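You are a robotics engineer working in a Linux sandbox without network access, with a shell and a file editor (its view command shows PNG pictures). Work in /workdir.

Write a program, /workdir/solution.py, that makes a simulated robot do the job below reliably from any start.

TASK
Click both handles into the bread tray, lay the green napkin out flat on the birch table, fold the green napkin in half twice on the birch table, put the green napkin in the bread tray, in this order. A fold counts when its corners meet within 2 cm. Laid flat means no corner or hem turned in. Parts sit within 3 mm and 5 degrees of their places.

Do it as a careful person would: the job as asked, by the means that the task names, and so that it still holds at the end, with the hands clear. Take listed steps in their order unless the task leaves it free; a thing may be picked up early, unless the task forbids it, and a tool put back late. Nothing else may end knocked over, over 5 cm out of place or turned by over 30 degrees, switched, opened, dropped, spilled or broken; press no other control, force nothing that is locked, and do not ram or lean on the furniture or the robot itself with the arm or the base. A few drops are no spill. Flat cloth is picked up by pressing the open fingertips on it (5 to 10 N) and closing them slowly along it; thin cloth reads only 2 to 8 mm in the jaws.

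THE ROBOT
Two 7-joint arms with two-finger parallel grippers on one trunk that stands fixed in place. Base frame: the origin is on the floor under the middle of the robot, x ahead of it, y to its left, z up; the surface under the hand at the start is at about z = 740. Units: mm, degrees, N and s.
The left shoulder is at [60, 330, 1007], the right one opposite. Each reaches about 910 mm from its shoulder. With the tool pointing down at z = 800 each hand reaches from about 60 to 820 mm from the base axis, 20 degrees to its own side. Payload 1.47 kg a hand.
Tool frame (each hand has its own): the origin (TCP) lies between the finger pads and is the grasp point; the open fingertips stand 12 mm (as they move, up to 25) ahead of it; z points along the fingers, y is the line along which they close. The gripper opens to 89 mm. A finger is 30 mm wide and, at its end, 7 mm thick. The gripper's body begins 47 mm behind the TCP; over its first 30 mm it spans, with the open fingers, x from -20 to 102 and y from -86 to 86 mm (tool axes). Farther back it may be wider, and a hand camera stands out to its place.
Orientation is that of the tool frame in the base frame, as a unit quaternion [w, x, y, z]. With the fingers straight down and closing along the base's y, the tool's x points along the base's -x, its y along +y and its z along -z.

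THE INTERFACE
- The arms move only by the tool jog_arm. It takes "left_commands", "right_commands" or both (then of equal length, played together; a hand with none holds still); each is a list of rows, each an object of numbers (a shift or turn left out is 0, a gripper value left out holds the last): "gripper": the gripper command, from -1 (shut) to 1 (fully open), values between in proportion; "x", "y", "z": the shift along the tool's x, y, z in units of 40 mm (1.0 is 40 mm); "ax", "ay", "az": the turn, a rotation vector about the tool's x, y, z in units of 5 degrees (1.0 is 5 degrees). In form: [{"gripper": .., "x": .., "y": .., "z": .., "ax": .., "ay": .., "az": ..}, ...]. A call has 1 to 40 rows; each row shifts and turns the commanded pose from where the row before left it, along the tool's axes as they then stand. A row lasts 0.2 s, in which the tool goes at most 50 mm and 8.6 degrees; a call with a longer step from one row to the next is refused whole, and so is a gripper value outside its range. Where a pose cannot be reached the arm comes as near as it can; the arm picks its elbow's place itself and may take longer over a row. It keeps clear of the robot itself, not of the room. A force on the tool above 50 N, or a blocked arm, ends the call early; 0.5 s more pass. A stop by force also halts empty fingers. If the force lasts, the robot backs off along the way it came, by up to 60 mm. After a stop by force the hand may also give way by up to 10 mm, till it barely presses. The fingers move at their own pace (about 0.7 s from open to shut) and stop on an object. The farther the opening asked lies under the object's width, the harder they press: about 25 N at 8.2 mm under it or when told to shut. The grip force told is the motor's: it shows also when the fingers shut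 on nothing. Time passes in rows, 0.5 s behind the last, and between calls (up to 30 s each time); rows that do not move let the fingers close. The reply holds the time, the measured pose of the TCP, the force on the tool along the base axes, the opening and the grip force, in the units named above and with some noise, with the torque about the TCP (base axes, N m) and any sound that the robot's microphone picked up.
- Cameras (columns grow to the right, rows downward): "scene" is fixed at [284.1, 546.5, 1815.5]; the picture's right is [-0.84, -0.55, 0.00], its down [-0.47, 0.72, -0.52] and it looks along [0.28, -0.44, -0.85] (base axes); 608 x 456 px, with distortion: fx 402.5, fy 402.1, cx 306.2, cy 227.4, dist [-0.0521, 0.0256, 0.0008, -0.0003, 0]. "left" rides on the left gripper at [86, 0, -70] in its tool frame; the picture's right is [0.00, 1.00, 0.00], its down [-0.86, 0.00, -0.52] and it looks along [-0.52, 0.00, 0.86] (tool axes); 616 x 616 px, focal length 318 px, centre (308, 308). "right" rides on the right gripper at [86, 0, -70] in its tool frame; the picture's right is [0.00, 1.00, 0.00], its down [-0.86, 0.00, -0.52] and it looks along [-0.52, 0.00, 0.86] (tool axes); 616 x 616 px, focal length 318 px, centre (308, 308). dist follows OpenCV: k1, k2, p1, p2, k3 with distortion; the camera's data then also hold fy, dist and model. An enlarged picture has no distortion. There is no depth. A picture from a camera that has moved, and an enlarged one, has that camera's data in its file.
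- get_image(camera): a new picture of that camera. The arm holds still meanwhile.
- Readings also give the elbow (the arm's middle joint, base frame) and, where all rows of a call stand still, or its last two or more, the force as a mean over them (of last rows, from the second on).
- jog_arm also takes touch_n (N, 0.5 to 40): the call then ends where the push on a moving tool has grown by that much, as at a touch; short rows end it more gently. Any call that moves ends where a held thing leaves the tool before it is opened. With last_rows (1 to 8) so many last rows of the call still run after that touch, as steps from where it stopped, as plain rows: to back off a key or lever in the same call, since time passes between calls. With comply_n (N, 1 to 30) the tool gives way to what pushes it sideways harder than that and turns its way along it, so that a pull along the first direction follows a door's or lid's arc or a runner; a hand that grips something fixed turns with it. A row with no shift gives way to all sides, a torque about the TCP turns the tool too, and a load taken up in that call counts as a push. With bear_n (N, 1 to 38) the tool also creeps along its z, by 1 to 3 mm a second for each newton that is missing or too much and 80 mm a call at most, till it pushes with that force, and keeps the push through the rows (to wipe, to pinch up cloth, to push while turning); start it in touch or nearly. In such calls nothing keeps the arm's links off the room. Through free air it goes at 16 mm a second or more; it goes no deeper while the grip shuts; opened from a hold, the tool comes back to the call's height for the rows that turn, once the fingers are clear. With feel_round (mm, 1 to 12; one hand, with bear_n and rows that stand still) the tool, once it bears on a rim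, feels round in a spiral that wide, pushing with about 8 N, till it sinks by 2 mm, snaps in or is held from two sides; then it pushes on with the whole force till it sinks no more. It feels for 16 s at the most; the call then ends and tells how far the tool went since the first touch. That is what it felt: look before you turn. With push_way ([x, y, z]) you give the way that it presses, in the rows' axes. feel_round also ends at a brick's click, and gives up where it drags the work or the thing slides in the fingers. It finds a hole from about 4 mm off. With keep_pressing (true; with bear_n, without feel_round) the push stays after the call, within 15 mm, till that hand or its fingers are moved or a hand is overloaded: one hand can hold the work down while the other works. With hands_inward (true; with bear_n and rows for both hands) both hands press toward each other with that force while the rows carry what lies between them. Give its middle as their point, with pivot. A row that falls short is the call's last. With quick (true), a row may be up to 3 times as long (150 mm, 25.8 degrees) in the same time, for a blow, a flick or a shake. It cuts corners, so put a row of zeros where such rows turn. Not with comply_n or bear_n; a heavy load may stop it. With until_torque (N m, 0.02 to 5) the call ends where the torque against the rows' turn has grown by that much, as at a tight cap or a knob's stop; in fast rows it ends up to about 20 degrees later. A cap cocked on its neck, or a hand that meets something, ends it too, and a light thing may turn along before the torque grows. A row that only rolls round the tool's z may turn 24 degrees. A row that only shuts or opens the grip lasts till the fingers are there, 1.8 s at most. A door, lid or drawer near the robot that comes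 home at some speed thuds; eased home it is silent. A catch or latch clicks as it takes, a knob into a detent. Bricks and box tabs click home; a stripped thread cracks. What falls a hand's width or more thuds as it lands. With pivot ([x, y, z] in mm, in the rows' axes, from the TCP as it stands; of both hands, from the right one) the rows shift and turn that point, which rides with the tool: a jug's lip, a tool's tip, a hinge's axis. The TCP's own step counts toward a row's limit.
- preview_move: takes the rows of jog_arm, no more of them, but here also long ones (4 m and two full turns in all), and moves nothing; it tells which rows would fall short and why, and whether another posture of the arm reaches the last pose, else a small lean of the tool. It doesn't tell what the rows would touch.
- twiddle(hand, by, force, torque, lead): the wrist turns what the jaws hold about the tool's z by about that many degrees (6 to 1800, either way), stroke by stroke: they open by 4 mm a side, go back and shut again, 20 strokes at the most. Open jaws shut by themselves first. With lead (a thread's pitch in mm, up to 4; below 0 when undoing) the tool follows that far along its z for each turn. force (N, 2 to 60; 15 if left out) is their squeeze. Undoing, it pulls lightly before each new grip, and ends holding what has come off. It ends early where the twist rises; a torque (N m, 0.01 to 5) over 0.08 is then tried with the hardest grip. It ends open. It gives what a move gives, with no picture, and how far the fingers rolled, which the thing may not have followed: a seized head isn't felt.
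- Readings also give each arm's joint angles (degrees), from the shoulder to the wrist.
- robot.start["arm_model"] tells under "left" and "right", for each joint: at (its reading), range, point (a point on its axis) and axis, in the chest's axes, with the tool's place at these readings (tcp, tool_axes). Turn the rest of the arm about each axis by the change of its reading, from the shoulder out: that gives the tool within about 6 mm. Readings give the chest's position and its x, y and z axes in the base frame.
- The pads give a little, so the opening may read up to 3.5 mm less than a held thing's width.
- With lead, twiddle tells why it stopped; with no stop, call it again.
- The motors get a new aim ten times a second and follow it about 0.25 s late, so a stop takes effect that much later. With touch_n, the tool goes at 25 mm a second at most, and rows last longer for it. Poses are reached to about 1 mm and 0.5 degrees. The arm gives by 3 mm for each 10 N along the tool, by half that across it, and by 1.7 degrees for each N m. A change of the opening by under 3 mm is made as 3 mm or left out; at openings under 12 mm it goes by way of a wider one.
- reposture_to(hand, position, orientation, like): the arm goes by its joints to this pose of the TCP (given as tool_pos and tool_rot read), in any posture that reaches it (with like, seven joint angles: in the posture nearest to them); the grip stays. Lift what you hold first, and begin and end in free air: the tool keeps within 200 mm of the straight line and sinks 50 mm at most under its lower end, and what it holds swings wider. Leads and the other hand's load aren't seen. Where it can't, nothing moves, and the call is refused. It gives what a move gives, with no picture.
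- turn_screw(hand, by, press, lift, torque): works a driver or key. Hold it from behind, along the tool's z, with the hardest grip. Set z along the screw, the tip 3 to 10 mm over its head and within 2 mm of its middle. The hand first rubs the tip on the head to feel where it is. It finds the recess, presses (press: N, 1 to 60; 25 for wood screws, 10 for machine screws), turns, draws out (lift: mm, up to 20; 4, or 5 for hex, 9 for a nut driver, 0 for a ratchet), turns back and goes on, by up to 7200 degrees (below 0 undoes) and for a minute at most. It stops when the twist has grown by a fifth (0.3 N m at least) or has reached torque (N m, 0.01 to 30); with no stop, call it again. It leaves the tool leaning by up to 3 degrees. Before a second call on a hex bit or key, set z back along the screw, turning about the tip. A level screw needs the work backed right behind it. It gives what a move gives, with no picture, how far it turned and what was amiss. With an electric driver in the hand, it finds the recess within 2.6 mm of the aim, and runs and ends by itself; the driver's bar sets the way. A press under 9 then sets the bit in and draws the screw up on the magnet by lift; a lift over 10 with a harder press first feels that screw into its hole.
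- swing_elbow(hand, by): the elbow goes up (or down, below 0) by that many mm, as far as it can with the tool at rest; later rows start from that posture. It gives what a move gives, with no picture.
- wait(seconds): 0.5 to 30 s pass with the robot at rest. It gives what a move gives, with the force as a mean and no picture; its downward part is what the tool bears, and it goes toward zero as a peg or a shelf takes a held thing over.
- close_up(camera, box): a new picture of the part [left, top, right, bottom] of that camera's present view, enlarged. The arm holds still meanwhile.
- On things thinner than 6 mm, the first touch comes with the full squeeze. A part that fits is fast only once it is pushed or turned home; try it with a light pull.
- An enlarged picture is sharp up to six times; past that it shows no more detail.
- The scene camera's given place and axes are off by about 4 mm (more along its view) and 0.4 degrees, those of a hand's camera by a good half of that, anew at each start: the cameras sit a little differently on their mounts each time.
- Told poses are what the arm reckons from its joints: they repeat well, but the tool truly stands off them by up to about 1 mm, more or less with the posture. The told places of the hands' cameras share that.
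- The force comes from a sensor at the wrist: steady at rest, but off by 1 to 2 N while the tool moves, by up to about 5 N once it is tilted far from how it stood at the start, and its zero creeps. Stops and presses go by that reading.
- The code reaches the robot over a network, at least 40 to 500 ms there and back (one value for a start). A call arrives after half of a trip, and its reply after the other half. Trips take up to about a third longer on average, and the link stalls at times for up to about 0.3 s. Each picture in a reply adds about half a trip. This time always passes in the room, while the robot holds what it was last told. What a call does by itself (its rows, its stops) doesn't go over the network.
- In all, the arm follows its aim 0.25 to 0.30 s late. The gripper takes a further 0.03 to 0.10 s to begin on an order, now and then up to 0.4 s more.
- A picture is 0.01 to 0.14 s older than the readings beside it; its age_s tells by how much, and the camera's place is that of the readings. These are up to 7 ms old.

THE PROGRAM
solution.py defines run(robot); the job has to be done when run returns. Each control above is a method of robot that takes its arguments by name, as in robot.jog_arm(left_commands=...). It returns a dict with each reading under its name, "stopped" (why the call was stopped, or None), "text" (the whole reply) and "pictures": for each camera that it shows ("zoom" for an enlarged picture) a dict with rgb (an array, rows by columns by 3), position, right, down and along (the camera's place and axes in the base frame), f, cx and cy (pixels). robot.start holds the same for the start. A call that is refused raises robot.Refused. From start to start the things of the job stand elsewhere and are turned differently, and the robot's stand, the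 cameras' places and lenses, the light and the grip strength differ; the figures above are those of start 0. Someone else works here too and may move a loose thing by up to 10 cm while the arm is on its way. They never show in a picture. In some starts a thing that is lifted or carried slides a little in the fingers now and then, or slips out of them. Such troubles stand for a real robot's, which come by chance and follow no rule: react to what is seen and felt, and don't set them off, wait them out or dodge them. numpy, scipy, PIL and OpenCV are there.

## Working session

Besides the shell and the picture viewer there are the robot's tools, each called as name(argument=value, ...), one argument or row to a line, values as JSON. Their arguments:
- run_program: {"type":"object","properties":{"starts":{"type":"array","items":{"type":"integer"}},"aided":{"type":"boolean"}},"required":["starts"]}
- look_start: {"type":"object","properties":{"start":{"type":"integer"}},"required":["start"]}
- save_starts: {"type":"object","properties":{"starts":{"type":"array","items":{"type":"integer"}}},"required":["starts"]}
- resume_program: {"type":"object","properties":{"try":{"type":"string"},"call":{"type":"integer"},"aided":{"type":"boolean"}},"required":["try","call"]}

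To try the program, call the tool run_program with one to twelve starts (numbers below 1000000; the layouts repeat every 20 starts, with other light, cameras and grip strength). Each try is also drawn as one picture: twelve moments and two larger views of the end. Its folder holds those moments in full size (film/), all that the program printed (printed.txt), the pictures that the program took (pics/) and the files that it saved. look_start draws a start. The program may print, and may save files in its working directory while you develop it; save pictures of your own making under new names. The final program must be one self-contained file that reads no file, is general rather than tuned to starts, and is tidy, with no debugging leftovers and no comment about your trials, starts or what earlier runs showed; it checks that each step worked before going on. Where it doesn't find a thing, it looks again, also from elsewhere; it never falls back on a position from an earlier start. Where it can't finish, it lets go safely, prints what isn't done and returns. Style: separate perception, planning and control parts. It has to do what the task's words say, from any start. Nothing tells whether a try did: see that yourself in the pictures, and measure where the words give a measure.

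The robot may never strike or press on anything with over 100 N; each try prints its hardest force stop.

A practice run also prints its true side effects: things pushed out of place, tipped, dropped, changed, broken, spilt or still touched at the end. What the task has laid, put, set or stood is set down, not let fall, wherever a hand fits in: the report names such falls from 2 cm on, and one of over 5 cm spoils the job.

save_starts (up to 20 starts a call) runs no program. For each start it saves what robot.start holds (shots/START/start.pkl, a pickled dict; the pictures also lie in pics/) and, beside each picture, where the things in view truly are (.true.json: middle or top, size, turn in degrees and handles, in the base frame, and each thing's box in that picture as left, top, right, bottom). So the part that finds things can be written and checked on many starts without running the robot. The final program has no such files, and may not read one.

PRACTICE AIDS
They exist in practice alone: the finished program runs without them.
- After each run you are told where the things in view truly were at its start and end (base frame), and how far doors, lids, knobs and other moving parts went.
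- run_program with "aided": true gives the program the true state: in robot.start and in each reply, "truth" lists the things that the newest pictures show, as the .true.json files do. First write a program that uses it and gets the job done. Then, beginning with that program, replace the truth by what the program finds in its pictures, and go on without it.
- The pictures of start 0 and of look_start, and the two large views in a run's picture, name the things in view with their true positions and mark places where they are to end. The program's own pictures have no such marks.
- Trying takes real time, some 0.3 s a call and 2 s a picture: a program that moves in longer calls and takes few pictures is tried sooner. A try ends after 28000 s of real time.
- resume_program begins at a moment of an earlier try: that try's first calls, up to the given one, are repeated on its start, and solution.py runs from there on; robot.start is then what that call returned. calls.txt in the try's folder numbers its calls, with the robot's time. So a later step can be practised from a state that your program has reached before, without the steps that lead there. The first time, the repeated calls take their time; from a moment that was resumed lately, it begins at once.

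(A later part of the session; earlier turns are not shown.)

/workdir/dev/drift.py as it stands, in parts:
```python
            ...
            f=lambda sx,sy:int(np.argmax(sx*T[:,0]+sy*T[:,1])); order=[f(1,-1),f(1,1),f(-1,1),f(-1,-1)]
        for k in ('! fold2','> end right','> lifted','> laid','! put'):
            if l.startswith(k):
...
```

run_program(
  starts=[23,27,28,30,31,32,33,34,36,37,21,25],
  aided=true,
)

```text
start 23: the program ran to its end; ended at 930 s after 461 calls; force stops 0; side effects: none; picture: runs/078_start23/film.png
truly, at the start (base frame, mm): bread tray middle [419.0, -475.0, 756.0], turned -86.0 degrees; brass handle middle [644.0, -544.0, 779.0], turned -173.0 degrees; brass handle middle [630.0, -425.0, 779.0], turned -173.0 degrees; green napkin middle [584.0, 226.0, 761.0], its own corners [[503.0, 154.0, 741.0], [540.0, 271.0, 742.0], [533.0, 302.0, 764.0], [720.0, 163.0, 741.0]], 23% lying open; birch table top [646.0, -430.0, 740.0], turned -90.0 degrees; bread tray top [419.0, -475.0, 748.0], turned -86.0 degrees
truly, at the end (base frame, mm): bread tray middle [433.0, -475.0, 756.0], turned -89.0 degrees; brass handle middle [435.0, -603.0, 785.0], turned -89.0 degrees; brass handle middle [431.0, -347.0, 785.0], turned -89.0 degrees; green napkin middle [475.0, 94.0, 745.0], its own corners [[408.0, 32.0, 742.0], [582.0, -56.0, 749.0], [615.0, 283.0, 754.0], [271.0, 227.0, 751.0]], 75% lying open; birch table top [646.0, -430.0, 740.0], turned -90.0 degrees; bread tray top [433.0, -475.0, 748.0], turned -89.0 degrees; handle block middle [637.0, -484.0, 753.0], turned -83.0 degrees
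real 4959 s; ! flat t=292 ! fold1 True t=342 [[-8,0,4]] [[-2,0,-5]] ! fold2 True t=430 17 [[9,2,-8],[1,3,-8],[15,-4,-7]] ! E23/T17 ! E21/T18 ! twice 21 t=451 18 [[10,1,-7],[1,2,-7],[16,-5,-6]] ! put 999 t=508 35 [[7,9,-7],[4,16,-7],[18,-16,-7]] ! flat t=642 ! fold1 True t=685 [[2,-11,12]] [[-1,-11,-17]] ! fold2 False t=830 [[2,-11,11]] [[-6,31,-3]] ! twice 999 t=830 [[2,-11,11]] [[-6,31,-3]]

start 27: the program ran to its end; ended at 927 s after 434 calls; force stops 0; side effects: none; picture: runs/078_start27/film.png
truly, at the start (base frame, mm): bread tray middle [359.0, -350.0, 756.0], turned -84.0 degrees; brass handle middle [586.0, -410.0, 779.0], turned -167.0 degrees; brass handle middle [559.0, -293.0, 779.0], turned -167.0 degrees; green napkin middle [513.0, 373.0, 761.0], its own corners [[432.0, 320.0, 741.0], [472.0, 429.0, 742.0], [465.0, 409.0, 775.0], [659.0, 320.0, 744.0]], 22% lying open; birch table top [596.0, -280.0, 740.0], turned -90.0 degrees; bread tray top [359.0, -350.0, 748.0], turned -84.0 degrees; handle block middle [573.0, -351.0, 753.0], turned -77.0 degrees
truly, at the end (base frame, mm): bread tray middle [360.0, -350.0, 756.0], turned -84.0 degrees; brass handle middle [374.0, -478.0, 785.0], turned -84.0 degrees; brass handle middle [345.0, -222.0, 785.0], turned -83.0 degrees; green napkin middle [480.0, 129.0, 743.0], its own corners [[309.0, 297.0, 741.0], [302.0, -19.0, 741.0], [643.0, -56.0, 746.0], [658.0, 286.0, 741.0]], 93% lying open; birch table top [596.0, -280.0, 740.0], turned -90.0 degrees; bread tray top [360.0, -350.0, 748.0], turned -84.0 degrees; handle block middle [573.0, -351.0, 753.0], turned -77.0 degrees
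real 4728 s; ! flat t=314 ! fold1 True t=356 [[-9,9,-3]] [[0,10,16]] ! fold2 True t=461 13 [[-5,-4,-3],[6,-10,-5],[-3,-3,-3]] ! E15/T13 ! twice 15 t=464 13 [[-5,-4,-3],[6,-10,-5],[-3,-3,-3]] ! put 999 t=517 47 [[17,8,30],[18,2,31],[34,8,31]]

start 28: the program ran to its end; ended at 939 s after 466 calls; force stops 0; side effects: none; picture: runs/078_start28/film.png
truly, at the start (base frame, mm): bread tray middle [389.0, -426.0, 756.0], turned -91.0 degrees; brass handle middle [587.0, -496.0, 779.0], turned -176.0 degrees; brass handle middle [579.0, -376.0, 779.0], turned -176.0 degrees; green napkin middle [499.0, 232.0, 759.0], its own corners [[411.0, 167.0, 741.0], [447.0, 289.0, 741.0], [435.0, 319.0, 771.0], [658.0, 167.0, 741.0]], 30% lying open; birch table top [596.0, -380.0, 740.0], turned -90.0 degrees; bread tray top [389.0, -426.0, 748.0], turned -91.0 degrees; handle block middle [583.0, -436.0, 753.0], turned -86.0 degrees
truly, at the end (base frame, mm): bread tray middle [389.0, -426.0, 756.0], turned -91.0 degrees; brass handle middle [387.0, -555.0, 785.0], turned -91.0 degrees; brass handle middle [392.0, -298.0, 785.0], turned -91.0 degrees; green napkin middle [414.0, -432.0, 753.0], its own corners [[357.0, -531.0, 761.0], [331.0, -506.0, 762.0], [318.0, -502.0, 755.0], [318.0, -502.0, 750.0]], 26% lying open; birch table top [596.0, -380.0, 740.0], turned -90.0 degrees; bread tray top [389.0, -426.0, 748.0], turned -91.0 degrees; handle block middle [583.0, -436.0, 753.0], turned -86.0 degrees
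real 4947 s; ! flat t=340 ! fold1 True t=387 [[-7,-12,-12]] [[-12,-11,-18]] ! fold2 True t=437 27 [[-24,12,3],[-6,5,-3],[-11,5,-5]] ! E30/T27 ! E30/T27 ! twice 30 t=459 27 [[-24,12,4],[-6,4,-2],[-11,5,-4]] ! E5/T30 ! put 5 t=516 30 [[-11,5,9],[4,-4,0],[-1,26,-1]] ! flat t=746 ! fold1 True t=789 [[-5,-5,7]] [[6,2,-2]] ! fold2 True t=868 15 [[6,10,10],[1,0,5],[5,2,0]] ! E8/T15 ! twice 8 t=871 15 [[6,10,10],[1,0,5],[5,2,0]] ! E54/T50 ! put 54 t=936 50 [[-26,25,1],[-39,29,-6],[-39,29,-11]]

start 30: the program ran to its end; ended at 1153 s after 521 calls; force stops 0; side effects: none; picture: runs/078_start30/film.png
truly, at the start (base frame, mm): bread tray middle [424.0, -365.0, 756.0], turned -86.0 degrees; brass handle middle [641.0, -438.0, 779.0], turned -174.0 degrees; brass handle middle [629.0, -319.0, 779.0], turned -174.0 degrees; green napkin middle [582.0, 310.0, 760.0], its own corners [[475.0, 271.0, 741.0], [555.0, 379.0, 743.0], [578.0, 362.0, 757.0], [695.0, 193.0, 741.0]], 27% lying open; birch table top [646.0, -330.0, 740.0], turned -90.0 degrees; bread tray top [424.0, -365.0, 748.0], turned -86.0 degrees; handle block middle [635.0, -379.0, 753.0], turned -84.0 degrees
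truly, at the end (base frame, mm): bread tray middle [426.0, -368.0, 756.0], turned -86.0 degrees; brass handle middle [436.0, -497.0, 785.0], turned -86.0 degrees; brass handle middle [416.0, -240.0, 785.0], turned -86.0 degrees; green napkin middle [441.0, -365.0, 751.0], its own corners [[354.0, -449.0, 751.0], [364.0, -451.0, 766.0], [372.0, -465.0, 753.0], [350.0, -431.0, 749.0]], 26% lying open; birch table top [646.0, -330.0, 740.0], turned -90.0 degrees; bread tray top [426.0, -368.0, 748.0], turned -86.0 degrees; handle block middle [634.0, -378.0, 753.0], turned -85.0 degrees
real 5921 s; ! flat t=263 ! fold1 True t=311 [[-7,17,3]] [[2,18,18]] ! fold2 True t=425 33 [[-20,13,-3],[-18,5,-6],[-22,24,-4]] ! E28/T33 ! E29/T34 ! twice 29 t=450 34 [[-20,13,-4],[-18,6,-6],[-22,26,-4]] ! put 999 t=517 [[-17,-14,0]] [[-19,40,8]] ! flat t=774 ! fold1 True t=827 [[5,-6,-2]] [[-8,17,0]] ! fold2 True t=1038 37 [[3,-1,17],[19,-8,6],[-9,16,0]] ! E22/T37 ! E20/T36 ! twice 20 t=1062 36 [[4,-1,17],[15,-8,5],[-9,18,0]] ! E21/T41 ! put 21 t=1149 41 [[10,-2,15],[18,-16,2],[-4,18,-2]]

start 31: the program ran to its end; ended at 941 s after 403 calls; force stops 0; side effects: none; picture: runs/078_start31/film.png
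truly, at the start (base frame, mm): bread tray middle [415.0, -474.0, 756.0], turned -84.0 degrees; brass handle middle [611.0, -550.0, 779.0], turned -177.0 degrees; brass handle middle [606.0, -431.0, 779.0], turned -177.0 degrees; green napkin middle [498.0, 195.0, 760.0], its own corners [[391.0, 143.0, 741.0], [434.0, 225.0, 741.0], [470.0, 243.0, 762.0], [642.0, 115.0, 741.0]], 29% lying open; birch table top [646.0, -430.0, 740.0], turned -90.0 degrees; bread tray top [415.0, -474.0, 748.0], turned -84.0 degrees; handle block middle [609.0, -491.0, 753.0], turned -87.0 degrees
truly, at the end (base frame, mm): bread tray middle [415.0, -475.0, 756.0], turned -84.0 degrees; brass handle middle [429.0, -603.0, 785.0], turned -84.0 degrees; brass handle middle [401.0, -347.0, 785.0], turned -83.0 degrees; green napkin middle [437.0, -477.0, 752.0], its own corners [[369.0, -567.0, 753.0], [341.0, -553.0, 756.0], [341.0, -553.0, 749.0], [345.0, -536.0, 749.0]], 26% lying open; birch table top [646.0, -430.0, 740.0], turned -90.0 degrees; bread tray top [415.0, -475.0, 748.0], turned -84.0 degrees; handle block middle [608.0, -490.0, 753.0], turned -87.0 degrees
real 4851 s; ! flat t=249 ! fold1 True t=311 [[4,-2,1]] [[-2,0,1]] ! fold2 True t=367 22 [[-21,-5,-2],[-19,-6,-2],[-9,-8,2]] ! E25/T22 ! E24/T22 ! twice 24 t=390 22 [[-22,-3,-3],[-20,-4,-2],[-10,-6,0]] ! put 999 t=469 51 [[14,-11,2],[-30,14,-7],[-10,5,-4]] ! flat t=676 ! fold1 True t=739 [[-8,18,2]] [[3,2,8]] ! fold2 True t=792 39 [[-30,5,3],[-25,1,-6],[-34,18,-3]] ! E34/T39 ! E32/T36 ! twice 32 t=815 36 [[-26,6,2],[-21,2,-6],[-30,19,-3]] ! E37/T39 ! put 37 t=938 39 [[-28,14,3],[-28,14,-4],[-24,31,-4]]

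start 32: the program ran to its end; ended at 936 s after 452 calls; force stops 2, the hardest at 50 N; side effects: bread napkin on the floor; picture: runs/078_start32/film.png
truly, at the start (base frame, mm): bread tray middle [379.0, -484.0, 756.0], turned -84.0 degrees; brass handle middle [583.0, -563.0, 779.0], turned -179.0 degrees; brass handle middle [581.0, -443.0, 779.0], turned -179.0 degrees; green napkin middle [462.0, 168.0, 761.0], its own corners [[370.0, 119.0, 741.0], [414.0, 233.0, 741.0], [447.0, 192.0, 771.0], [514.0, 76.0, 741.0]], 21% lying open; birch table top [596.0, -430.0, 740.0], turned -90.0 degrees; bread tray top [379.0, -484.0, 748.0], turned -84.0 degrees; handle block middle [582.0, -503.0, 753.0], turned -89.0 degrees
truly, at the end (base frame, mm): bread tray middle [379.0, -484.0, 756.0], turned -84.0 degrees; brass handle middle [392.0, -612.0, 785.0], turned -84.0 degrees; brass handle middle [366.0, -356.0, 785.0], turned -84.0 degrees; green napkin middle [399.0, 436.0, 13.0], its own corners [[392.0, 354.0, 1.0], [429.0, 393.0, 1.0], [434.0, 399.0, 1.0], [485.0, 377.0, 7.0]], 24% lying open; birch table top [596.0, -430.0, 740.0], turned -90.0 degrees; bread tray top [379.0, -484.0, 748.0], turned -84.0 degrees; handle block middle [582.0, -503.0, 753.0], turned -89.0 degrees
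real 4616 s; ! flat t=234 ! fold1 True t=281 [[10,-30,0]] [[4,1,1]] ! fold2 True t=335 39 [[-27,25,-12],[-14,-3,-10],[-6,8,-6]] ! E14/T39 ! twice 14 t=340 39 [[-27,25,-12],[-14,-3,-10],[-6,8,-6]] ! put 999 t=366 39 [[-26,26,-12],[-14,-3,-10],[-5,9,-6]] ! flat t=635 ! fold1 True t=692 [[-13,10,5]] [[11,27,11]] ! fold2 True t=751 36 [[-11,26,0],[8,-2,-13],[-5,8,-7]] ! E33/T36 ! E32/T36 ! twice 999 t=777 36 [[-12,27,1],[9,0,-10],[-5,9,-5]]

start 33: the program ran to its end; ended at 587 s after 267 calls; force stops 1, the hardest at 50 N; side effects: none; picture: runs/078_start33/film.png
truly, at the start (base frame, mm): bread tray middle [417.0, -434.0, 756.0], turned -87.0 degrees; brass handle middle [632.0, -511.0, 779.0], turned 174.0 degrees; brass handle middle [644.0, -391.0, 779.0], turned 174.0 degrees; green napkin middle [544.0, 309.0, 759.0], its own corners [[456.0, 253.0, 741.0], [494.0, 356.0, 741.0], [505.0, 339.0, 771.0], [714.0, 282.0, 741.0]], 27% lying open; birch table top [646.0, -380.0, 740.0], turned -90.0 degrees; bread tray top [417.0, -434.0, 748.0], turned -87.0 degrees
truly, at the end (base frame, mm): bread tray middle [418.0, -434.0, 756.0], turned -87.0 degrees; brass handle middle [424.0, -562.0, 785.0], turned -87.0 degrees; brass handle middle [411.0, -305.0, 785.0], turned -87.0 degrees; green napkin middle [436.0, -431.0, 752.0], its own corners [[355.0, -513.0, 749.0], [343.0, -504.0, 755.0], [333.0, -493.0, 755.0], [342.0, -498.0, 749.0]], 26% lying open; birch table top [646.0, -380.0, 740.0], turned -90.0 degrees; bread tray top [418.0, -434.0, 748.0], turned -87.0 degrees; handle block middle [637.0, -451.0, 753.0], turned -96.0 degrees
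real 3068 s; ! flat t=404 ! fold1 True t=456 [[-3,0,2]] [[11,2,10]] ! fold2 True t=514 15 [[1,2,11],[-6,3,9],[5,-3,1]] ! E8/T15 ! twice 8 t=518 15 [[1,2,11],[-6,3,9],[5,-3,1]] ! E16/T30 ! put 16 t=583 30 [[-12,9,6],[-22,20,6],[-13,15,0]]

start 34: the program ran to its end; ended at 984 s after 469 calls; force stops 0; side effects: none; picture: runs/078_start34/film.png
truly, at the start (base frame, mm): bread tray middle [388.0, -451.0, 756.0], turned -92.0 degrees; brass handle middle [576.0, -509.0, 779.0], turned 172.0 degrees; brass handle middle [592.0, -390.0, 779.0], turned 172.0 degrees; green napkin middle [507.0, 203.0, 761.0], its own corners [[405.0, 138.0, 741.0], [476.0, 267.0, 742.0], [487.0, 270.0, 783.0], [585.0, 99.0, 741.0]], 27% lying open; birch table top [596.0, -380.0, 740.0], turned -90.0 degrees; bread tray top [388.0, -451.0, 748.0], turned -92.0 degrees; handle block middle [584.0, -450.0, 753.0], turned -98.0 degrees
truly, at the end (base frame, mm): bread tray middle [388.0, -443.0, 756.0], turned -93.0 degrees; brass handle middle [394.0, -314.0, 785.0], turned -92.0 degrees; brass handle middle [592.0, -390.0, 779.0], turned 172.0 degrees; green napkin middle [502.0, 132.0, 745.0], its own corners [[317.0, 295.0, 750.0], [424.0, -6.0, 750.0], [602.0, -46.0, 741.0], [631.0, 255.0, 741.0]], 69% lying open; birch table top [596.0, -380.0, 740.0], turned -90.0 degrees; bread tray top [388.0, -443.0, 748.0], turned -93.0 degrees; handle block middle [584.0, -450.0, 753.0], turned -98.0 degrees
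real 5240 s; ! flat t=227 ! fold1 True t=278 [[-7,-6,-14]] [[-3,-16,-10]] ! fold2 True t=360 21 [[12,-16,-6],[1,-5,-13],[7,-9,-9]] ! E23/T21 ! E28/T24 ! twice 28 t=383 24 [[17,-17,-3],[6,-6,-9],[13,-11,-5]] ! E43/T35 ! put 43 t=448 35 [[23,-26,0],[11,-16,-7],[21,-18,-4]]

start 36: the program ran to its end; ended at 1071 s after 488 calls; force stops 1, the hardest at 52 N; side effects: none; picture: runs/078_start36/film.png
truly, at the start (base frame, mm): bread tray middle [377.0, -364.0, 756.0], turned -84.0 degrees; brass handle middle [576.0, -464.0, 779.0], turned 170.0 degrees; brass handle middle [597.0, -346.0, 779.0], turned 170.0 degrees; green napkin middle [498.0, 325.0, 761.0], its own corners [[417.0, 272.0, 741.0], [454.0, 394.0, 741.0], [461.0, 354.0, 778.0], [589.0, 234.0, 741.0]], 21% lying open; birch table top [596.0, -330.0, 740.0], turned -90.0 degrees; bread tray top [377.0, -364.0, 748.0], turned -84.0 degrees; handle block middle [586.0, -405.0, 753.0], turned -100.0 degrees
truly, at the end (base frame, mm): bread tray middle [377.0, -365.0, 756.0], turned -84.0 degrees; brass handle middle [390.0, -493.0, 785.0], turned -85.0 degrees; brass handle middle [364.0, -237.0, 785.0], turned -85.0 degrees; green napkin middle [402.0, -370.0, 752.0], its own corners [[312.0, -441.0, 749.0], [311.0, -437.0, 750.0], [304.0, -442.0, 751.0], [318.0, -451.0, 763.0]], 26% lying open; birch table top [596.0, -330.0, 740.0], turned -90.0 degrees; bread tray top [377.0, -365.0, 748.0], turned -84.0 degrees; handle block middle [586.0, -405.0, 753.0], turned -100.0 degrees
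real 5261 s; ! flat t=310 ! fold1 True t=363 [[6,10,-1]] [[-10,17,-9]] ! fold2 True t=420 27 [[-11,20,0],[11,5,2],[0,14,16]] ! E20/T27 ! E21/T27 ! twice 21 t=445 27 [[-11,19,0],[11,4,3],[0,13,16]] ! E24/T33 ! put 24 t=510 33 [[-5,26,0],[15,0,3],[-1,18,15]] ! flat t=810 ! fold1 True t=860 [[0,1,-8]] [[7,3,2]] ! fold2 True t=967 27 [[4,4,1],[-7,1,0],[13,-1,18]] ! E29/T27 ! E20/T27 ! twice 20 t=990 27 [[5,3,1],[-7,0,0],[13,-4,18]] ! E19/T21 ! put 19 t=1067 21 [[-1,4,1],[-8,-1,2],[6,-10,14]]

start 37: the program ran to its end; ended at 1045 s after 498 calls; force stops 0; side effects: none; picture: runs/078_start37/film.png
truly, at the start (base frame, mm): bread tray middle [360.0, -442.0, 756.0], turned -99.0 degrees; brass handle middle [556.0, -507.0, 779.0], turned 179.0 degrees; brass handle middle [558.0, -387.0, 779.0], turned 179.0 degrees; green napkin middle [505.0, 249.0, 759.0], its own corners [[421.0, 162.0, 741.0], [450.0, 301.0, 742.0], [489.0, 298.0, 769.0], [650.0, 170.0, 741.0]], 31% lying open; birch table top [596.0, -380.0, 740.0], turned -90.0 degrees; bread tray top [360.0, -442.0, 748.0], turned -99.0 degrees; handle block middle [557.0, -447.0, 753.0], turned -91.0 degrees
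truly, at the end (base frame, mm): bread tray middle [361.0, -442.0, 756.0], turned -99.0 degrees; brass handle middle [341.0, -569.0, 785.0], turned -99.0 degrees; brass handle middle [380.0, -315.0, 785.0], turned -99.0 degrees; green napkin middle [383.0, -441.0, 752.0], its own corners [[283.0, -514.0, 761.0], [295.0, -518.0, 751.0], [294.0, -512.0, 749.0], [290.0, -508.0, 752.0]], 26% lying open; birch table top [596.0, -380.0, 740.0], turned -90.0 degrees; bread tray top [361.0, -442.0, 748.0], turned -99.0 degrees; handle block middle [557.0, -447.0, 753.0], turned -91.0 degrees
real 5206 s; ! flat t=177 ! fold1 True t=231 [[1,5,8]] [[19,-9,6]] ! fold2 False t=285 41 [[12,-8,16],[-15,11,8],[16,-14,0]] ! twice 999 t=285 41 [[12,-8,16],[-15,11,8],[16,-14,0]] ! flat t=536 ! fold1 False t=587 [[11,93,0]] [[-2,-66,-5]] ! twice 999 t=587 [[11,93,0]] [[-2,-66,-5]] ! flat t=836 ! fold1 True t=895 [[6,4,13]] [[-4,0,-2]] ! fold2 True t=954 19 [[14,8,-10],[1,5,-15],[3,7,-11]] ! E25/T19 ! E25/T20 ! twice 25 t=977 20 [[16,6,-10],[3,5,-14],[5,7,-10]] ! E21/T16 ! put 21 t=1042 16 [[12,-4,-10],[11,2,-12],[7,6,-9]]

start 21: the program ran to its end; ended at 949 s after 442 calls; force stops 0; side effects: none; picture: runs/078_start21/film.png
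truly, at the start (base frame, mm): bread tray middle [364.0, -325.0, 756.0], turned -89.0 degrees; brass handle middle [565.0, -394.0, 779.0], turned 179.0 degrees; brass handle middle [568.0, -274.0, 779.0], turned 179.0 degrees; green napkin middle [505.0, 382.0, 761.0], its own corners [[407.0, 346.0, 741.0], [475.0, 445.0, 744.0], [465.0, 454.0, 743.0], [597.0, 286.0, 741.0]], 24% lying open; birch table top [596.0, -280.0, 740.0], turned -90.0 degrees; bread tray top [364.0, -325.0, 748.0], turned -89.0 degrees; handle block middle [566.0, -334.0, 753.0], turned -91.0 degrees
truly, at the end (base frame, mm): bread tray middle [364.0, -325.0, 756.0], turned -89.0 degrees; brass handle middle [368.0, -454.0, 785.0], turned -89.0 degrees; brass handle middle [361.0, -197.0, 785.0], turned -88.0 degrees; green napkin middle [482.0, 89.0, 741.0], its own corners [[327.0, -103.0, 747.0], [666.0, -54.0, 747.0], [640.0, 283.0, 747.0], [301.0, 241.0, 741.0]], 97% lying open; bread tray top [364.0, -325.0, 748.0], turned -89.0 degrees; handle block middle [566.0, -334.0, 753.0], turned -92.0 degrees
real 4842 s; ! flat t=233 ! fold1 True t=282 [[8,-3,2]] [[10,5,-5]] ! fold2 False t=414 21 [[-11,4,-14],[1,-1,-13],[3,17,-6]] ! twice 999 t=414 21 [[-11,4,-14],[1,-1,-13],[3,17,-6]] ! flat t=666 ! fold1 True t=716 [[1,-4,-1]] [[9,-1,5]] ! fold2 True t=767 25 [[6,-2,0],[1,-6,2],[21,-14,1]] ! E28/T25 ! E30/T28 ! twice 999 t=789 28 [[6,-2,0],[0,-7,2],[22,-17,0]]

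start 25: the program ran to its end; ended at 728 s after 351 calls; force stops 0; side effects: none; picture: runs/078_start25/film.png
truly, at the start (base frame, mm): bread tray middle [371.0, -448.0, 756.0], turned -88.0 degrees; brass handle middle [566.0, -495.0, 779.0], turned -180.0 degrees; brass handle middle [566.0, -375.0, 779.0], turned -180.0 degrees; green napkin middle [489.0, 204.0, 760.0], its own corners [[395.0, 158.0, 741.0], [465.0, 267.0, 741.0], [457.0, 260.0, 755.0], [620.0, 93.0, 741.0]], 26% lying open; birch table top [596.0, -380.0, 740.0], turned -90.0 degrees; bread tray top [371.0, -448.0, 748.0], turned -88.0 degrees; handle block middle [566.0, -435.0, 753.0], turned -90.0 degrees
truly, at the end (base frame, mm): bread tray middle [372.0, -448.0, 756.0], turned -88.0 degrees; brass handle middle [377.0, -576.0, 785.0], turned -87.0 degrees; brass handle middle [366.0, -319.0, 785.0], turned -88.0 degrees; green napkin middle [391.0, -456.0, 754.0], its own corners [[309.0, -548.0, 749.0], [349.0, -494.0, 749.0], [297.0, -534.0, 749.0], [301.0, -532.0, 760.0]], 26% lying open; birch table top [596.0, -380.0, 740.0], turned -90.0 degrees; bread tray top [372.0, -448.0, 748.0], turned -88.0 degrees; handle block middle [566.0, -435.0, 753.0], turned -90.0 degrees
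real 3973 s; ! flat t=168 ! fold1 True t=224 [[-4,-5,2]] [[4,19,10]] ! fold2 True t=270 17 [[-2,5,-6],[-6,1,-4],[-5,16,3]] ! E8/T17 ! twice 8 t=274 17 [[-2,5,-6],[-6,1,-4],[-5,16,3]] ! E32/T29 ! put 32 t=339 29 [[4,-6,-1],[-10,0,-4],[-11,18,3]] ! flat t=544 ! fold1 True t=591 [[4,-13,2]] [[-2,21,0]] ! fold2 True t=638 20 [[-4,4,-1],[0,-8,-1],[-6,8,10]] ! E20/T20 ! E19/T22 ! twice 19 t=660 22 [[-2,5,-3],[2,-8,-3],[-4,9,9]] ! E18/T67 ! put 18 t=725 67 [[40,54,0],[-12,14,0],[-8,16,11]]
```

```bash
cd /workdir; for d in runs/078_start*; do echo "== ${d#runs/078_}"; grep -E "^> (before|end |lifted|laid)|^! put" $d/log.txt | sed -E 's/ \[[0-9]+, -?[0-9]+, [0-9]+\] / /; s/, /,/g' | cut -c3-80 | awk '{printf "%s | ", $0} /^put/{print ""}' | sed -E 's/end left/L/g; s/end right/R/g; s/before/B/g; s/\[88.[0-9],88.[0-9]\]//g; s/\[\[/[/g; s/\]\]/]/g; s/\],\[/;/g'; done
```

```text
== start21
== start23
B 18 [10,1,-7;1,2,-7;16,-5,-6]  | L 18 [10,1,-7;1,2,-7;16,-5,-6] [2.8,88.3] | R 18 [9,2,-7;1,3,-6;17,-4,-6] [2.8,4.3] | lifted 148 44 [12,0,8;8,16,-4;3,-18,23] [2.8,3.6] | laid 36 [7,9,-7;3,16,-7;19,-16,-7] [2.8,3.6] | put 999 t=508 35 [7,9,-7;4,16,-7;18,-16,-7] | 
== start25
B 17 [-2,5,-6;-6,1,-4;-5,16,3]  | L 18 [-9,2,-5;-13,-2,-3;-11,13,7] [2.9,88.9] | R 19 [-9,1,-4;-13,-3,-2;-12,12,8] [2.9,2.9] | lifted 148 31 [16,-6,-3;16,-9,-11;0,17,-13] [2.9,2.9] | laid 29 [4,-7,-1;-10,-1,-2;-11,17,4] [2.9,2.9] | put 32 t=339 29 [4,-6,-1;-10,0,-4;-11,18,3] | 
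B 22 [-2,5,-3;2,-8,-3;-4,9,9]  | L 21 [-4,4,-2;0,-9,-2;-5,8,9] [3.2,88.9] | R 21 [-4,6,0;0,-7,0;-4,10,12] [3.2,2.9] | lifted 146 73 [69,23,-4;23,10,-17;4,18,-10] [3.2,2.9] | laid 67 [40,54,0;-11,14,0;-7,16,12] [3.2,2.9] | put 18 t=725 67 [40,54,0;-12,14,0;-8,16,11] | 
== start27
B 13 [-5,-4,-3;6,-10,-5;-3,-3,-3]  | L 13 [-5,-3,-1;6,-10,-4;-3,-3,-2] [3.1,88.9] | R 13 [-5,-2,-3;6,-8,-5;-3,-2,-3] [2.9,2.3] | lifted 153 31 [11,8,-10;10,4,-11;31,-2,-3] [2.9,2.3] | laid 25 [10,8,-10;10,4,-11;25,-4,-3] [2.9,2.3] | put 999 t=517 47 [17,8,30;18,2,31;34,8,31] | 
== start28
B 27 [-24,12,4;-6,4,-2;-11,5,-4]  | L 27 [-23,13,3;-5,6,-2;-11,6,-5] [3.3,88.8] | R 26 [-23,11,4;-6,5,-1;-11,5,-4] [2.6,3.3] | lifted 152 57 [-12,-3,-7;-10,-16,10;38,9,-7] [2.6,2.6] | laid 30 [-11,5,8;5,-4,0;0,26,-2] [2.6,2.6] | put 5 t=516 30 [-11,5,9;4,-4,0;-1,26,-1] | 
B 15 [6,10,10;1,0,5;5,2,0]  | L 15 [6,10,10;1,0,4;4,3,-1] [2.6,88.4] | R 16 [11,5,11;1,0,6;4,2,0] [2.6,2.6] | lifted 148 38 [-35,1,7;-21,5,-9;0,7,-7] [2.6,2.6] | laid 49 [-26,26,1;-38,29,-6;-38,29,-11] [2.6,2.6] | put 54 t=936 50 [-26,25,1;-39,29,-6;-39,29,-11] | 
== start30
B 34 [-20,13,-4;-18,6,-6;-22,26,-4]  | L 34 [-23,8,-4;-22,1,-7;-26,21,-5] [2.7,88.9] | R 39 [-28,15,-5;-26,7,-7;-29,26,-6] [2.3,1.9] | lifted 147 142 [-5,116,-80;-9,110,-90;-5,32,-25] [2.3,1.9] | laid [-17,-15,0] [-19,39,10] [2.3,1.9] | put 999 t=517 [-17,-14,0] [-19,40,8] | 
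B 36 [4,-1,17;15,-8,5;-9,18,0]  | L 35 [5,0,16;16,-7,5;-9,17,-1] [4.2,88.5] | R 35 [4,1,17;15,-6,6;-11,17,0] [3.4,1.9] | lifted 156 56 [-18,-4,12;-17,-17,27;22,13,1] [3.4,1.9] | laid 41 [10,-2,15;19,-16,2;-4,18,-2] [3.4,1.9] | put 21 t=1149 41 [10,-2,15;18,-16,2;-4,18,-2] | 
== start31
B 22 [-22,-3,-3;-20,-4,-2;-10,-6,0]  | L 29 [-27,-11,-1;-26,-12,-1;-11,-7,2] [2.8,88.9] | R 30 [-28,-11,-1;-26,-12,-1;-11,-7,1] [2.8,3.1] | lifted 141 38 [18,13,-31;9,-7,-36;3,4,-10] [2.8,2.8] | laid 51 [13,-9,3;-31,15,-8;-10,5,-3] [2.8,2.8] | put 999 t=469 51 [14,-11,2;-30,14,-7;-10,5,-4] | 
B 36 [-26,6,2;-21,2,-6;-30,19,-3]  | L 36 [-27,5,3;-22,2,-6;-31,18,-3] [2.1,88.9] | R 35 [-27,4,2;-21,1,-6;-31,17,-3] [2.1,35.7] | laid 35 [-27,4,2;-21,1,-6;-31,17,-3] [2.1,35.7] | lifted None 35 [-26,4,2;-21,1,-6;-31,17,-3] [25.9,35.7] | B 35 [-26,4,2;-21,1,-6;-31,17,-3] [88.9,35.7] | L 36 [-27,4,3;-22,0,-6;-32,16,-4] [2.4,35.7] | R 40 [-27,4,1;-25,1,-5;-36,17,-4] [2.4,2.8] | lifted 146 59 [2,9,-28;12,8,-30;30,35,-37] [2.4,2.8] | laid 39 [-28,13,4;-28,14,-3;-24,31,-3] [2.4,2.8] | put 37 t=938 39 [-28,14,3;-28,14,-4;-24,31,-4] | 
== start32
B 39 [-27,25,-12;-14,-3,-10;-6,8,-6]  | L 39 [-26,26,-12;-14,-3,-10;-5,9,-6] [36.0,88.8] | lifted None 39 [-26,26,-12;-14,-3,-10;-5,9,-6] [36.0,88.8] | put 999 t=366 39 [-26,26,-12;-14,-3,-10;-5,9,-6] | 
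== start33
B 15 [1,2,11;-6,3,9;5,-3,1]  | L 13 [2,3,11;-4,4,9;5,-2,2] [2.7,88.9] | R 14 [1,3,11;-5,4,9;5,-2,2] [2.7,3.9] | lifted 151 30 [-28,-5,9;-13,3,-8;-9,5,0] [2.7,3.9] | laid 31 [-12,9,6;-22,20,7;-14,16,0] [2.7,3.5] | put 16 t=583 30 [-12,9,6;-22,20,6;-13,15,0] | 
== start34
B 24 [17,-17,-3;6,-6,-9;13,-11,-5]  | L 22 [12,-19,-1;1,-10,-10;12,-10,-6] [2.2,88.8] | R 26 [13,-18,-2;1,-10,-11;21,-14,-4] [2.2,3.3] | lifted 143 49 [-10,-5,16;13,-8,-6;-17,-14,32] [2.2,3.3] | laid 34 [22,-26,0;10,-16,-7;20,-18,-5] [2.2,3.3] | put 43 t=448 35 [23,-26,0;11,-16,-7;21,-18,-4] | 
== start36
B 27 [-11,19,0;11,4,3;0,13,16]  | L 26 [-12,20,-1;10,7,4;0,14,15] [2.7,88.4] | R 27 [-12,19,0;12,7,3;0,14,16] [2.7,2.7] | lifted 148 47 [33,23,-6;0,1,20;-11,17,4] [2.7,2.7] | laid 34 [-5,26,0;15,-1,3;-1,18,15] [2.7,2.7] | put 24 t=510 33 [-5,26,0;15,0,3;-1,18,15] | 
B 27 [5,3,1;-7,0,0;13,-4,18]  | L 26 [5,4,1;-5,4,1;15,2,18] [2.7,88.8] | R 27 [4,4,1;-7,4,2;14,1,18] [2.7,3.1] | lifted 139 41 [-5,5,6;-18,4,-1;-36,-3,19] [2.7,2.7] | laid 21 [-1,5,1;-8,0,2;7,-9,14] [2.7,2.7] | put 19 t=1067 21 [-1,4,1;-8,-1,2;6,-10,14] | 
== start37
B 20 [16,6,-10;3,5,-14;5,7,-10]  | L 19 [15,6,-10;2,4,-15;4,6,-10] [3.2,88.8] | R 18 [14,7,-9;2,5,-14;4,7,-10] [3.2,2.7] | lifted 157 31 [12,-4,12;30,9,0;14,6,2] [3.2,2.4] | laid 16 [12,-4,-10;11,2,-12;7,6,-9] [3.2,2.4] | put 21 t=1042 16 [12,-4,-10;11,2,-12;7,6,-9] | 
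```

```bash
cd /workdir; sed -n 1,75p runs/078_start34/log.txt | grep -vE "^q|^c[0-9]" | sed -E 's/ T \[\[.*//; s/ M\[[^]]*\]//g; s/, /,/g' | cut -c1-170 | head -60; ls dev | tr '\n' ' '; ls *.md dev/*.md dev/*.txt 2>/dev/null
```

```text
    #1 t=5.2 jog_arm  | r [414.8,-410.2,1109.6,179.7,15.1,0.1] F[-0.2,-0.5,0.0] g88.8/0
    #3 t=9.2 jog_arm  | r [537.1,-470.3,879.0,82.5,0.0,0.2] F[0.3,-0.3,-0.4] g29.6/0
> close bar [ 576.4 -510.8  805.6] tilt 0.6 miss 0.13 [ 0.4 -1.8]
    #5 t=10.4 jog_arm  | r [576.6,-510.1,845.8,82.1,0.1,0.1] F[-0.4,-0.1,0.5] g29.6/0
    #6 t=12.8 jog_arm {'touch_n': 8} | r [576.2,-510.9,804.9,81.6,0.1,0.1] F[-0.4,-0.2,-0.1] g29.6/0
    #7 t=14.2 jog_arm  | r [576.1,-510.8,804.8,81.7,0.1,0.1] F[-0.5,-0.1,-0.0] g7.8/20
    #8 t=15.4 jog_arm  | r [577.0,-510.7,832.9,82.1,-0.1,-0.4] F[0.6,-0.1,-1.0] g7.8/20
    #9 t=16.4 jog_arm  | r [576.3,-511.1,853.4,81.6,0.0,0.2] F[-0.1,0.1,-0.6] g7.8/20
> did fetch_standing True t=16
    #10 t=20.2 jog_arm  | r [377.5,-544.2,856.7,178.1,-0.3,0.3] F[-0.2,-0.1,-0.4] g7.8/20
> held [-1.2  0.6  2.4] tip [-0.1  1.3 61.3] miss 0.31
> socket [ 384.8 -579.4  770.2]
    #13 t=22.2 jog_arm  | r [386.0,-579.4,840.4,177.4,-0.8,0.6] F[0.2,-0.4,-1.0] g7.0/20
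    #14 t=23.2 jog_arm  | r [386.4,-578.5,839.1,177.4,-0.9,0.6] F[0.0,0.0,-1.0] g7.0/20
    #15 t=25.4 jog_arm {'touch_n': 4} | r [385.8,-579.0,816.9,177.0,-0.9,0.6] F[-0.4,-0.5,0.0] g7.8/20
    #16 t=26.4 jog_arm  | r [386.0,-579.1,816.8,177.0,-1.4,0.7] F[-0.3,-0.3,-0.1] g24.4/0
    #17 t=27.6 jog_arm  | r [385.8,-579.3,857.8,177.4,0.2,-0.0] F[0.2,-0.4,0.3] g24.4/0
    #18 t=28.8 jog_arm  | r [384.6,-579.1,855.4,177.4,0.2,-0.0] F[-0.1,0.2,-0.2] g0.0/14
    #19 t=30.6 jog_arm {'touch_n': 4} | r [385.5,-579.7,841.7,176.9,-0.3,0.2] F[0.0,-0.1,0.8] g0.0/14 stopped in row 5 (right hand): the force on the tool changed by as m
    #20 t=33.0 jog_arm {'bear_n': 18} | r [385.3,-580.3,839.9,176.8,-0.1,0.2] F[-4.6,2.1,16.1] g0.0/14 heard: snap
    #21 t=34.2 jog_arm  | r [385.0,-579.0,880.9,176.9,-0.2,0.2] F[0.2,-0.4,-0.1] g0.0/14
> did insert True t=34
    #22 t=36.1 jog_arm  | r [414.3,-408.7,1109.7,180.2,14.9,-0.2] F[0.0,-0.7,-0.4] g88.4/0
    #24 t=38.7 jog_arm  | r [268.0,-550.1,899.6,133.3,10.1,-10.8] F[-0.4,0.2,-0.2] g88.4/0
    #26 t=40.0 jog_arm  | r [319.9,-486.9,901.1,149.0,12.9,-8.0] F[-0.4,-0.3,0.3] g88.4/0
    #28 t=46.3 jog_arm  | r [385.9,-580.7,847.2,177.7,0.2,-0.1] F[0.2,-0.2,0.2] g30.0/0
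    #29 t=48.7 jog_arm {'touch_n': 8} | r [384.1,-580.6,807.1,177.6,0.3,-0.2] F[-0.2,-0.4,-0.1] g30.0/0
    #30 t=50.0 jog_arm  | r [385.5,-580.4,807.3,177.7,0.3,-0.2] F[0.2,0.0,0.3] g7.0/19
    #31 t=51.4 jog_arm  | r [385.3,-580.1,835.7,178.1,-0.0,-0.2] F[-0.4,0.0,-4.0] g7.0/20
    #32 t=52.3 jog_arm  | r [385.4,-581.4,853.4,177.6,0.2,0.2] F[0.1,-0.8,-3.3] g7.0/20
> did fetch_loose True t=52
    #33 t=54.9 jog_arm  | r [381.7,-354.0,856.2,178.1,-0.1,0.0] F[0.1,0.4,-0.5] g7.0/20 heard: pop
> held [-2.   0.3 -1.5] tip [-0.6 12.  56.3] miss 0.17
> socket [ 396.  -314.1  770.7]
    #36 t=57.1 jog_arm  | r [398.4,-313.7,835.9,177.1,-0.9,11.4] F[-0.1,-0.1,-0.8] g7.0/20
    #37 t=58.1 jog_arm  | r [398.4,-313.8,836.8,177.1,-0.9,11.4] F[0.3,-0.1,-1.1] g7.0/20
    #38 t=60.3 jog_arm {'touch_n': 4} | r [397.5,-313.3,812.3,177.1,-0.9,11.4] F[0.1,-0.5,-0.2] g7.0/20
    #39 t=61.3 jog_arm  | r [397.5,-313.3,812.4,177.7,-0.9,11.5] F[-0.0,-0.4,-0.1] g24.4/0
    #40 t=62.5 jog_arm  | r [397.3,-314.6,858.0,177.1,0.3,-0.1] F[0.1,-0.5,0.2] g24.4/0
    #41 t=63.6 jog_arm  | r [396.1,-313.7,855.1,177.3,-0.2,0.1] F[0.3,-0.2,0.0] g0.0/15
    #42 t=65.5 jog_arm {'touch_n': 4} | r [396.8,-313.6,841.6,177.1,0.0,-0.0] F[0.4,-0.2,0.8] g0.0/15 stopped in row 5 (right hand): the force on the tool changed by as m
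    #43 t=67.8 jog_arm {'bear_n': 18} | r [396.9,-313.3,840.1,177.1,0.0,0.1] F[-4.7,0.1,16.2] g0.0/14 heard: snap
    #44 t=69.0 jog_arm  | r [396.3,-313.8,882.4,177.1,0.1,-0.0] F[0.0,-0.1,-0.2] g0.0/15
> did insert True t=69
    #45 t=74.0 jog_arm  | l [455.1,278.6,1190.0,172.7,15.0,-1.9] F[-0.3,-0.2,-0.1] g88.8/0 | r [380.0,-330.2,1020.6,189.6,0.1,0.0] F[0.6,-0.2,0.0] g0.0/15
    #48 t=75.3 jog_arm  | l [455.9,221.4,1190.6,164.6,14.4,-3.8] F[0.0,-0.2,-0.1] g88.8/0 | r [379.8,-330.0,1019.5,190.2,-0.4,0.2] F[0.3,-0.4,-0.1] g0.0/15
> shake_out 1
    #51 t=79.3 jog_arm  | l [575.1,110.0,812.3,73.3,-0.9,0.2] F[0.2,-0.4,-0.3] g40.3/0
    #52 t=81.1 jog_arm  | l [576.7,112.0,768.2,73.3,-0.9,0.2] F[0.2,-0.3,-0.1] g40.3/0
    #53 t=84.9 jog_arm {'bear_n': 11.0} | l [568.2,114.0,765.9,73.2,-1.5,0.5] F[2.6,-0.6,11.0] g9.6/2
    #54 t=86.1 jog_arm  | l [566.2,114.7,765.9,73.2,-2.2,0.3] F[1.6,-0.2,7.8] g9.2/1
    #55 t=91.7 jog_arm  | l [564.7,115.3,765.6,73.2,-2.2,0.5] F[-0.5,0.2,9.1] g2.2/7
    #56 t=93.9 jog_arm  | l [564.8,115.3,765.9,73.2,-2.1,0.6] F[0.0,-0.3,1.0] g1.9/18
> pinched True {'l': ([557.0,118.0],-17,1.9)} steps [0.8]
    #57 t=98.1 jog_arm  | l [433.7,-125.6,1244.5,90.2,9.9,-13.1] F[0.3,-0.7,-0.5] g1.9/18
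    #58 t=103.5 jog_arm  | l [431.5,400.8,880.2,90.2,0.4,0.2] F[0.1,-0.6,-0.3] g1.9/18
    #59 t=105.8 jog_arm  | r [387.7,61.3,1128.9,230.1,9.8,11.3] F[-0.2,-0.2,-0.5] g88.8/0
    #62 t=109.2 jog_arm  | r [375.9,99.7,813.2,295.4,0.6,0.3] F[0.3,0.1,-0.5] g43.7/0
    #63 t=110.9 jog_arm  | r [378.2,99.9,767.6,295.3,0.6,0.3] F[-0.0,-0.2,0.2] g43.7/0
    #64 t=114.3 jog_arm {'bear_n': 11.0} | r [394.2,109.3,766.6,295.4,2.8,2.0] F[-2.2,-1.6,10.8] g9.2/2
base.py brief.py brief.sh common.py drift.py e1.py e10.py e11.py e12.py e13.py e14.py e15.py e16.py e17.py e18.py e19.py e2.py e20.py e21.py e22.py e23.py e24.py e25.py e26.py e27.py e28.py e29.py e3.py e30.py e31.py e32.py e33.py e34.py e35.py e36.py e37.py e38.py e39.py e4.py e40.py e41.py e42.py e43.py e44.py e45.py e46.py e47.py e5.py e6.py e7.py e8.py e9.py ed.py flaws.py folds.py grips.py h1.py h2.py kv.py last.py last.sh layers.py lib.py mk.sh mock.py mock2.py mont.py n1.py old pics.py rej.py sheet.py shim.py shim2.py shim3.py show.sh sn.py snaps.py t1.py t2.py t3.py t4.py t5.py t6.py t7.py t8.py t9.py t_col.py x1.py xA.py xH.py zoomc.py 
```

```bash
cd /workdir; python3 dev/kv.py '078*/k_*y.pkl'; cp tmp/m.png tmp/y.png; echo; for f in dev/e2[2-9].py dev/e3*.py dev/e4*.py; do echo "$f: $(grep -oE '^(def|class) [a-zA-Z_0-9]+' $f | cut -d' ' -f2 | tr '\n' ' ' | cut -c1-110) $(grep -m1 -E '^\s*(#|\"\"\")' $f | cut -c1-90)"; done
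```

```text
25/k_02y true 28 est 32; 25/k_05y true 67 est 19; 28/k_03y true 30 est 5; 28/k_05y true 49 est 54; 30/k_05y true 40 est 21; 31/k_05y true 39 est 37; 33/k_02y true 30 est 16; 34/k_03y true 34 est 43; 36/k_03y true 32 est 24; 36/k_06y true 20 est 19; 37/k_03y true 16 est 22; 
dev/e22.py: run  
dev/e23.py: run  
dev/e24.py: look run  
dev/e25.py: look centred run  
dev/e26.py: look run  
dev/e27.py: look tip_pose curtain run  
dev/e28.py: run  
dev/e29.py: run  
dev/e3.py: run  
dev/e30.py: Mid rel run  
dev/e31.py: run  
dev/e32.py: run  
dev/e33.py: rel run  
dev/e34.py: run  
dev/e35.py: run  
dev/e36.py: run  
dev/e37.py: leaning_apart curtain2 take_end say put_away2 run  
dev/e38.py: run  
dev/e39.py: run  
dev/e4.py: lay1 run  
dev/e40.py: run  
dev/e41.py:  
dev/e42.py: load_offset slant run      """where along out the press bears, from the middle of the fingertips"""
dev/e43.py: run  
dev/e44.py: run  
dev/e45.py: run  
dev/e46.py: corner_views run  
dev/e47.py: run  grep: warning: stray \ before "
grep: warning: stray \ before "
grep: warning: stray \ before "
grep: warning: stray \ before "
grep: warning: stray \ before "
grep: warning: stray \ before "
grep: warning: stray \ before "
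grep: warning: stray \ before "
grep: warning: stray \ before "
grep: warning: stray \ before "
grep: warning: stray \ before "
grep: warning: stray \ before "
grep: warning: stray \ before "
grep: warning: stray \ before "
grep: warning: stray \ before "
grep: warning: stray \ before "
grep: warning: stray \ before "
grep: warning: stray \ before "
grep: warning: stray \ before "
grep: warning: stray \ before "
grep: warning: stray \ before "
grep: warning: stray \ before "
grep: warning: stray \ before "
grep: warning: stray \ before "
grep: warning: stray \ before "
grep: warning: stray \ before "
grep: warning: stray \ before "
grep: warning: stray \ before "
grep: warning: stray \ before "
grep: warning: stray \ before "
grep: warning: stray \ before "
grep: warning: stray \ before "
grep: warning: stray \ before "
grep: warning: stray \ before "
grep: warning: stray \ before "
grep: warning: stray \ before "
grep: warning: stray \ before "
grep: warning: stray \ before "
grep: warning: stray \ before "
grep: warning: stray \ before "
grep: warning: stray \ before "
grep: warning: stray \ before "
grep: warning: stray \ before "
grep: warning: stray \ before "
grep: warning: stray \ before "
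grep: warning: stray \ before "
grep: warning: stray \ before "
grep: warning: stray \ before "
grep: warning: stray \ before "
grep: warning: stray \ before "
grep: warning: stray \ before "
grep: warning: stray \ before "
grep: warning: stray \ before "
grep: warning: stray \ before "
grep: warning: stray \ before "
grep: warning: stray \ before "
grep: warning: stray \ before "
grep: warning: stray \ before "
grep: warning: stray \ before "
grep: warning: stray \ before "
grep: warning: stray \ before "
grep: warning: stray \ before "
grep: warning: stray \ before "
grep: warning: stray \ before "
grep: warning: stray \ before "
grep: warning: stray \ before "
grep: warning: stray \ before "
grep: warning: stray \ before "
grep: warning: stray \ before "
grep: warning: stray \ before "
grep: warning: stray \ before "
grep: warning: stray \ before "
grep: warning: stray \ before "
grep: warning: stray \ before "
grep: warning: stray \ before "
grep: warning: stray \ before "
grep: warning: stray \ before "
grep: warning: stray \ before "
grep: warning: stray \ before "
grep: warning: stray \ before "
grep: warning: stray \ before "
grep: warning: stray \ before "
grep: warning: stray \ before "
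grep: warning: stray \ before "
```

View /workdir/tmp/y.png

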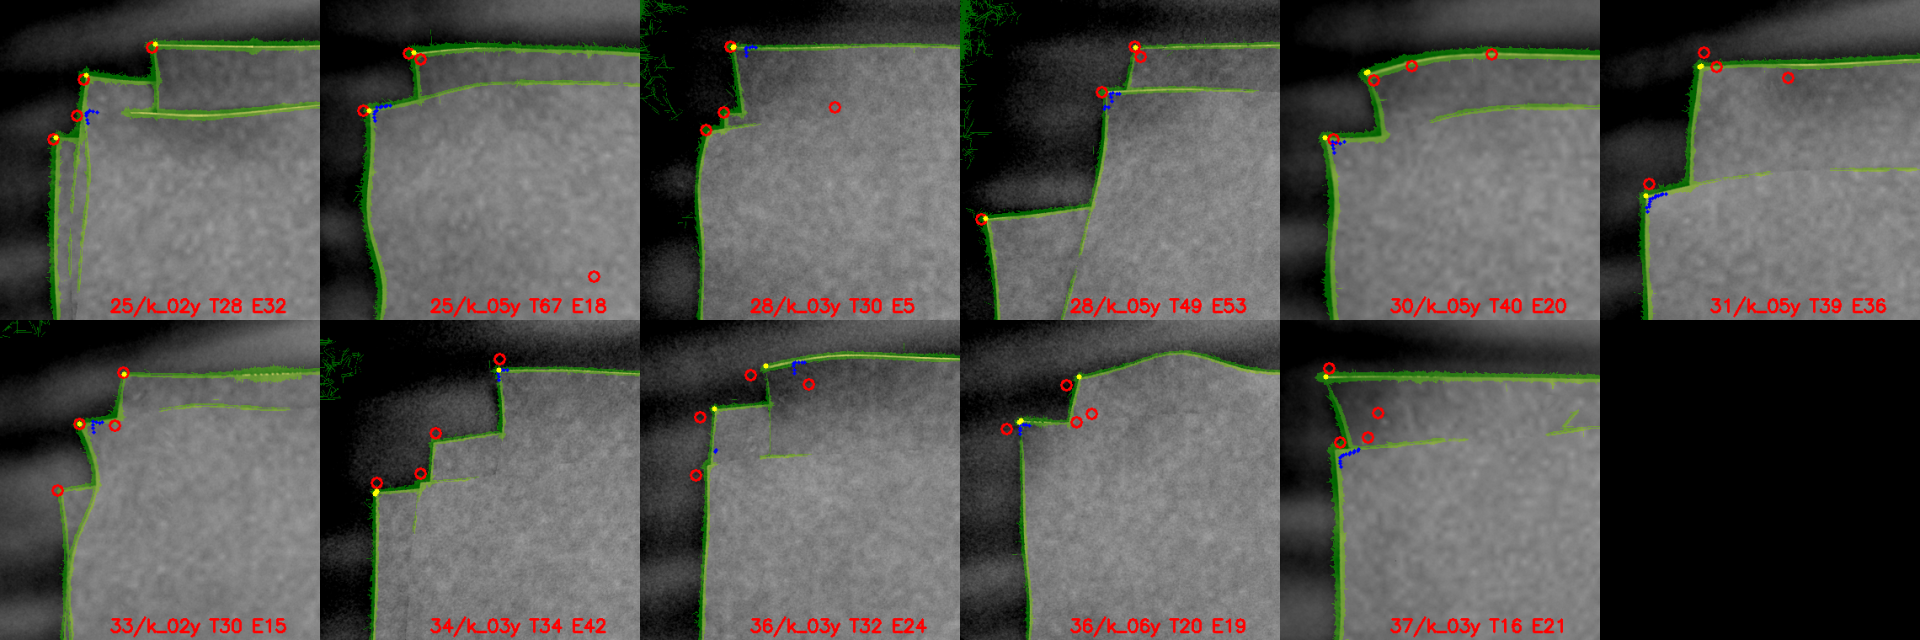

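```bash
cd /workdir; for n in 22 23 24 25 26 28 29 30 31 33 36; do echo "--e$n: $(grep -E 'pinch|Pinch' dev/e$n.py | head -3 | sed 's/^ *//' | cut -c1-170 | tr '\n' '~')"; done; python3 dev/kv.py '078*/k_*t.pkl' >/dev/null; python3 - <<'EOF'
import cv2
im=cv2.imread('/workdir/tmp/m.png'); print(im.shape); cv2.imwrite('/workdir/tmp/m.png',cv2.resize(im,None,fx=.8,fy=.8,interpolation=cv2.INTER_AREA))
EOF
```

```text
--e22: p = Pinch(tip + 36 * inward, -inward, 44., 135., 4 * LAYER)~print("! pinch", H.pinch({"right": p}), arms.gap("right"), arms.squeeze("right"))~snap(arms, "right", 90, "pinched")~
--e23: p = Pinch(np.array([632., 238.]), np.array([1., 0]), 5., 270.)~p = Pinch(np.array([621., 238.]), np.array([1., 0]), 5., 270.)~
--e24: mk = lambda tip: Pinch(tip + DEPTH * inward, -inward, WIDTH, 135., 4 * LAYER)~pinch = mk(tip)~print("! pinch", H.pinch({hand: pinch}), arms.gap(hand), _true())~
--e25: print("! pinch", arms.gap(hand), _true())~snap(arms, hand, 110, "pinched")~
--e26: H.hover({hand: tip_pinch(quad.corners[0], inward, 315.)}, 50)~pinch = tip_pinch(tip, inward, 315., 4)~print("! pinch", H.pinch({hand: pinch}), arms.gap(hand))~
--e28: 
--e29: 
--e30: class Mid(Pinch):~print("! pinch", H.pinch(P), H.jammed, [arms.gap(h) for h in HANDS]); rel("pinched")~for h in HANDS: snap(arms, h, 110, "pinched")~
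--e31: 
--e33: 
--e36: 
(1920, 1920, 3)
```

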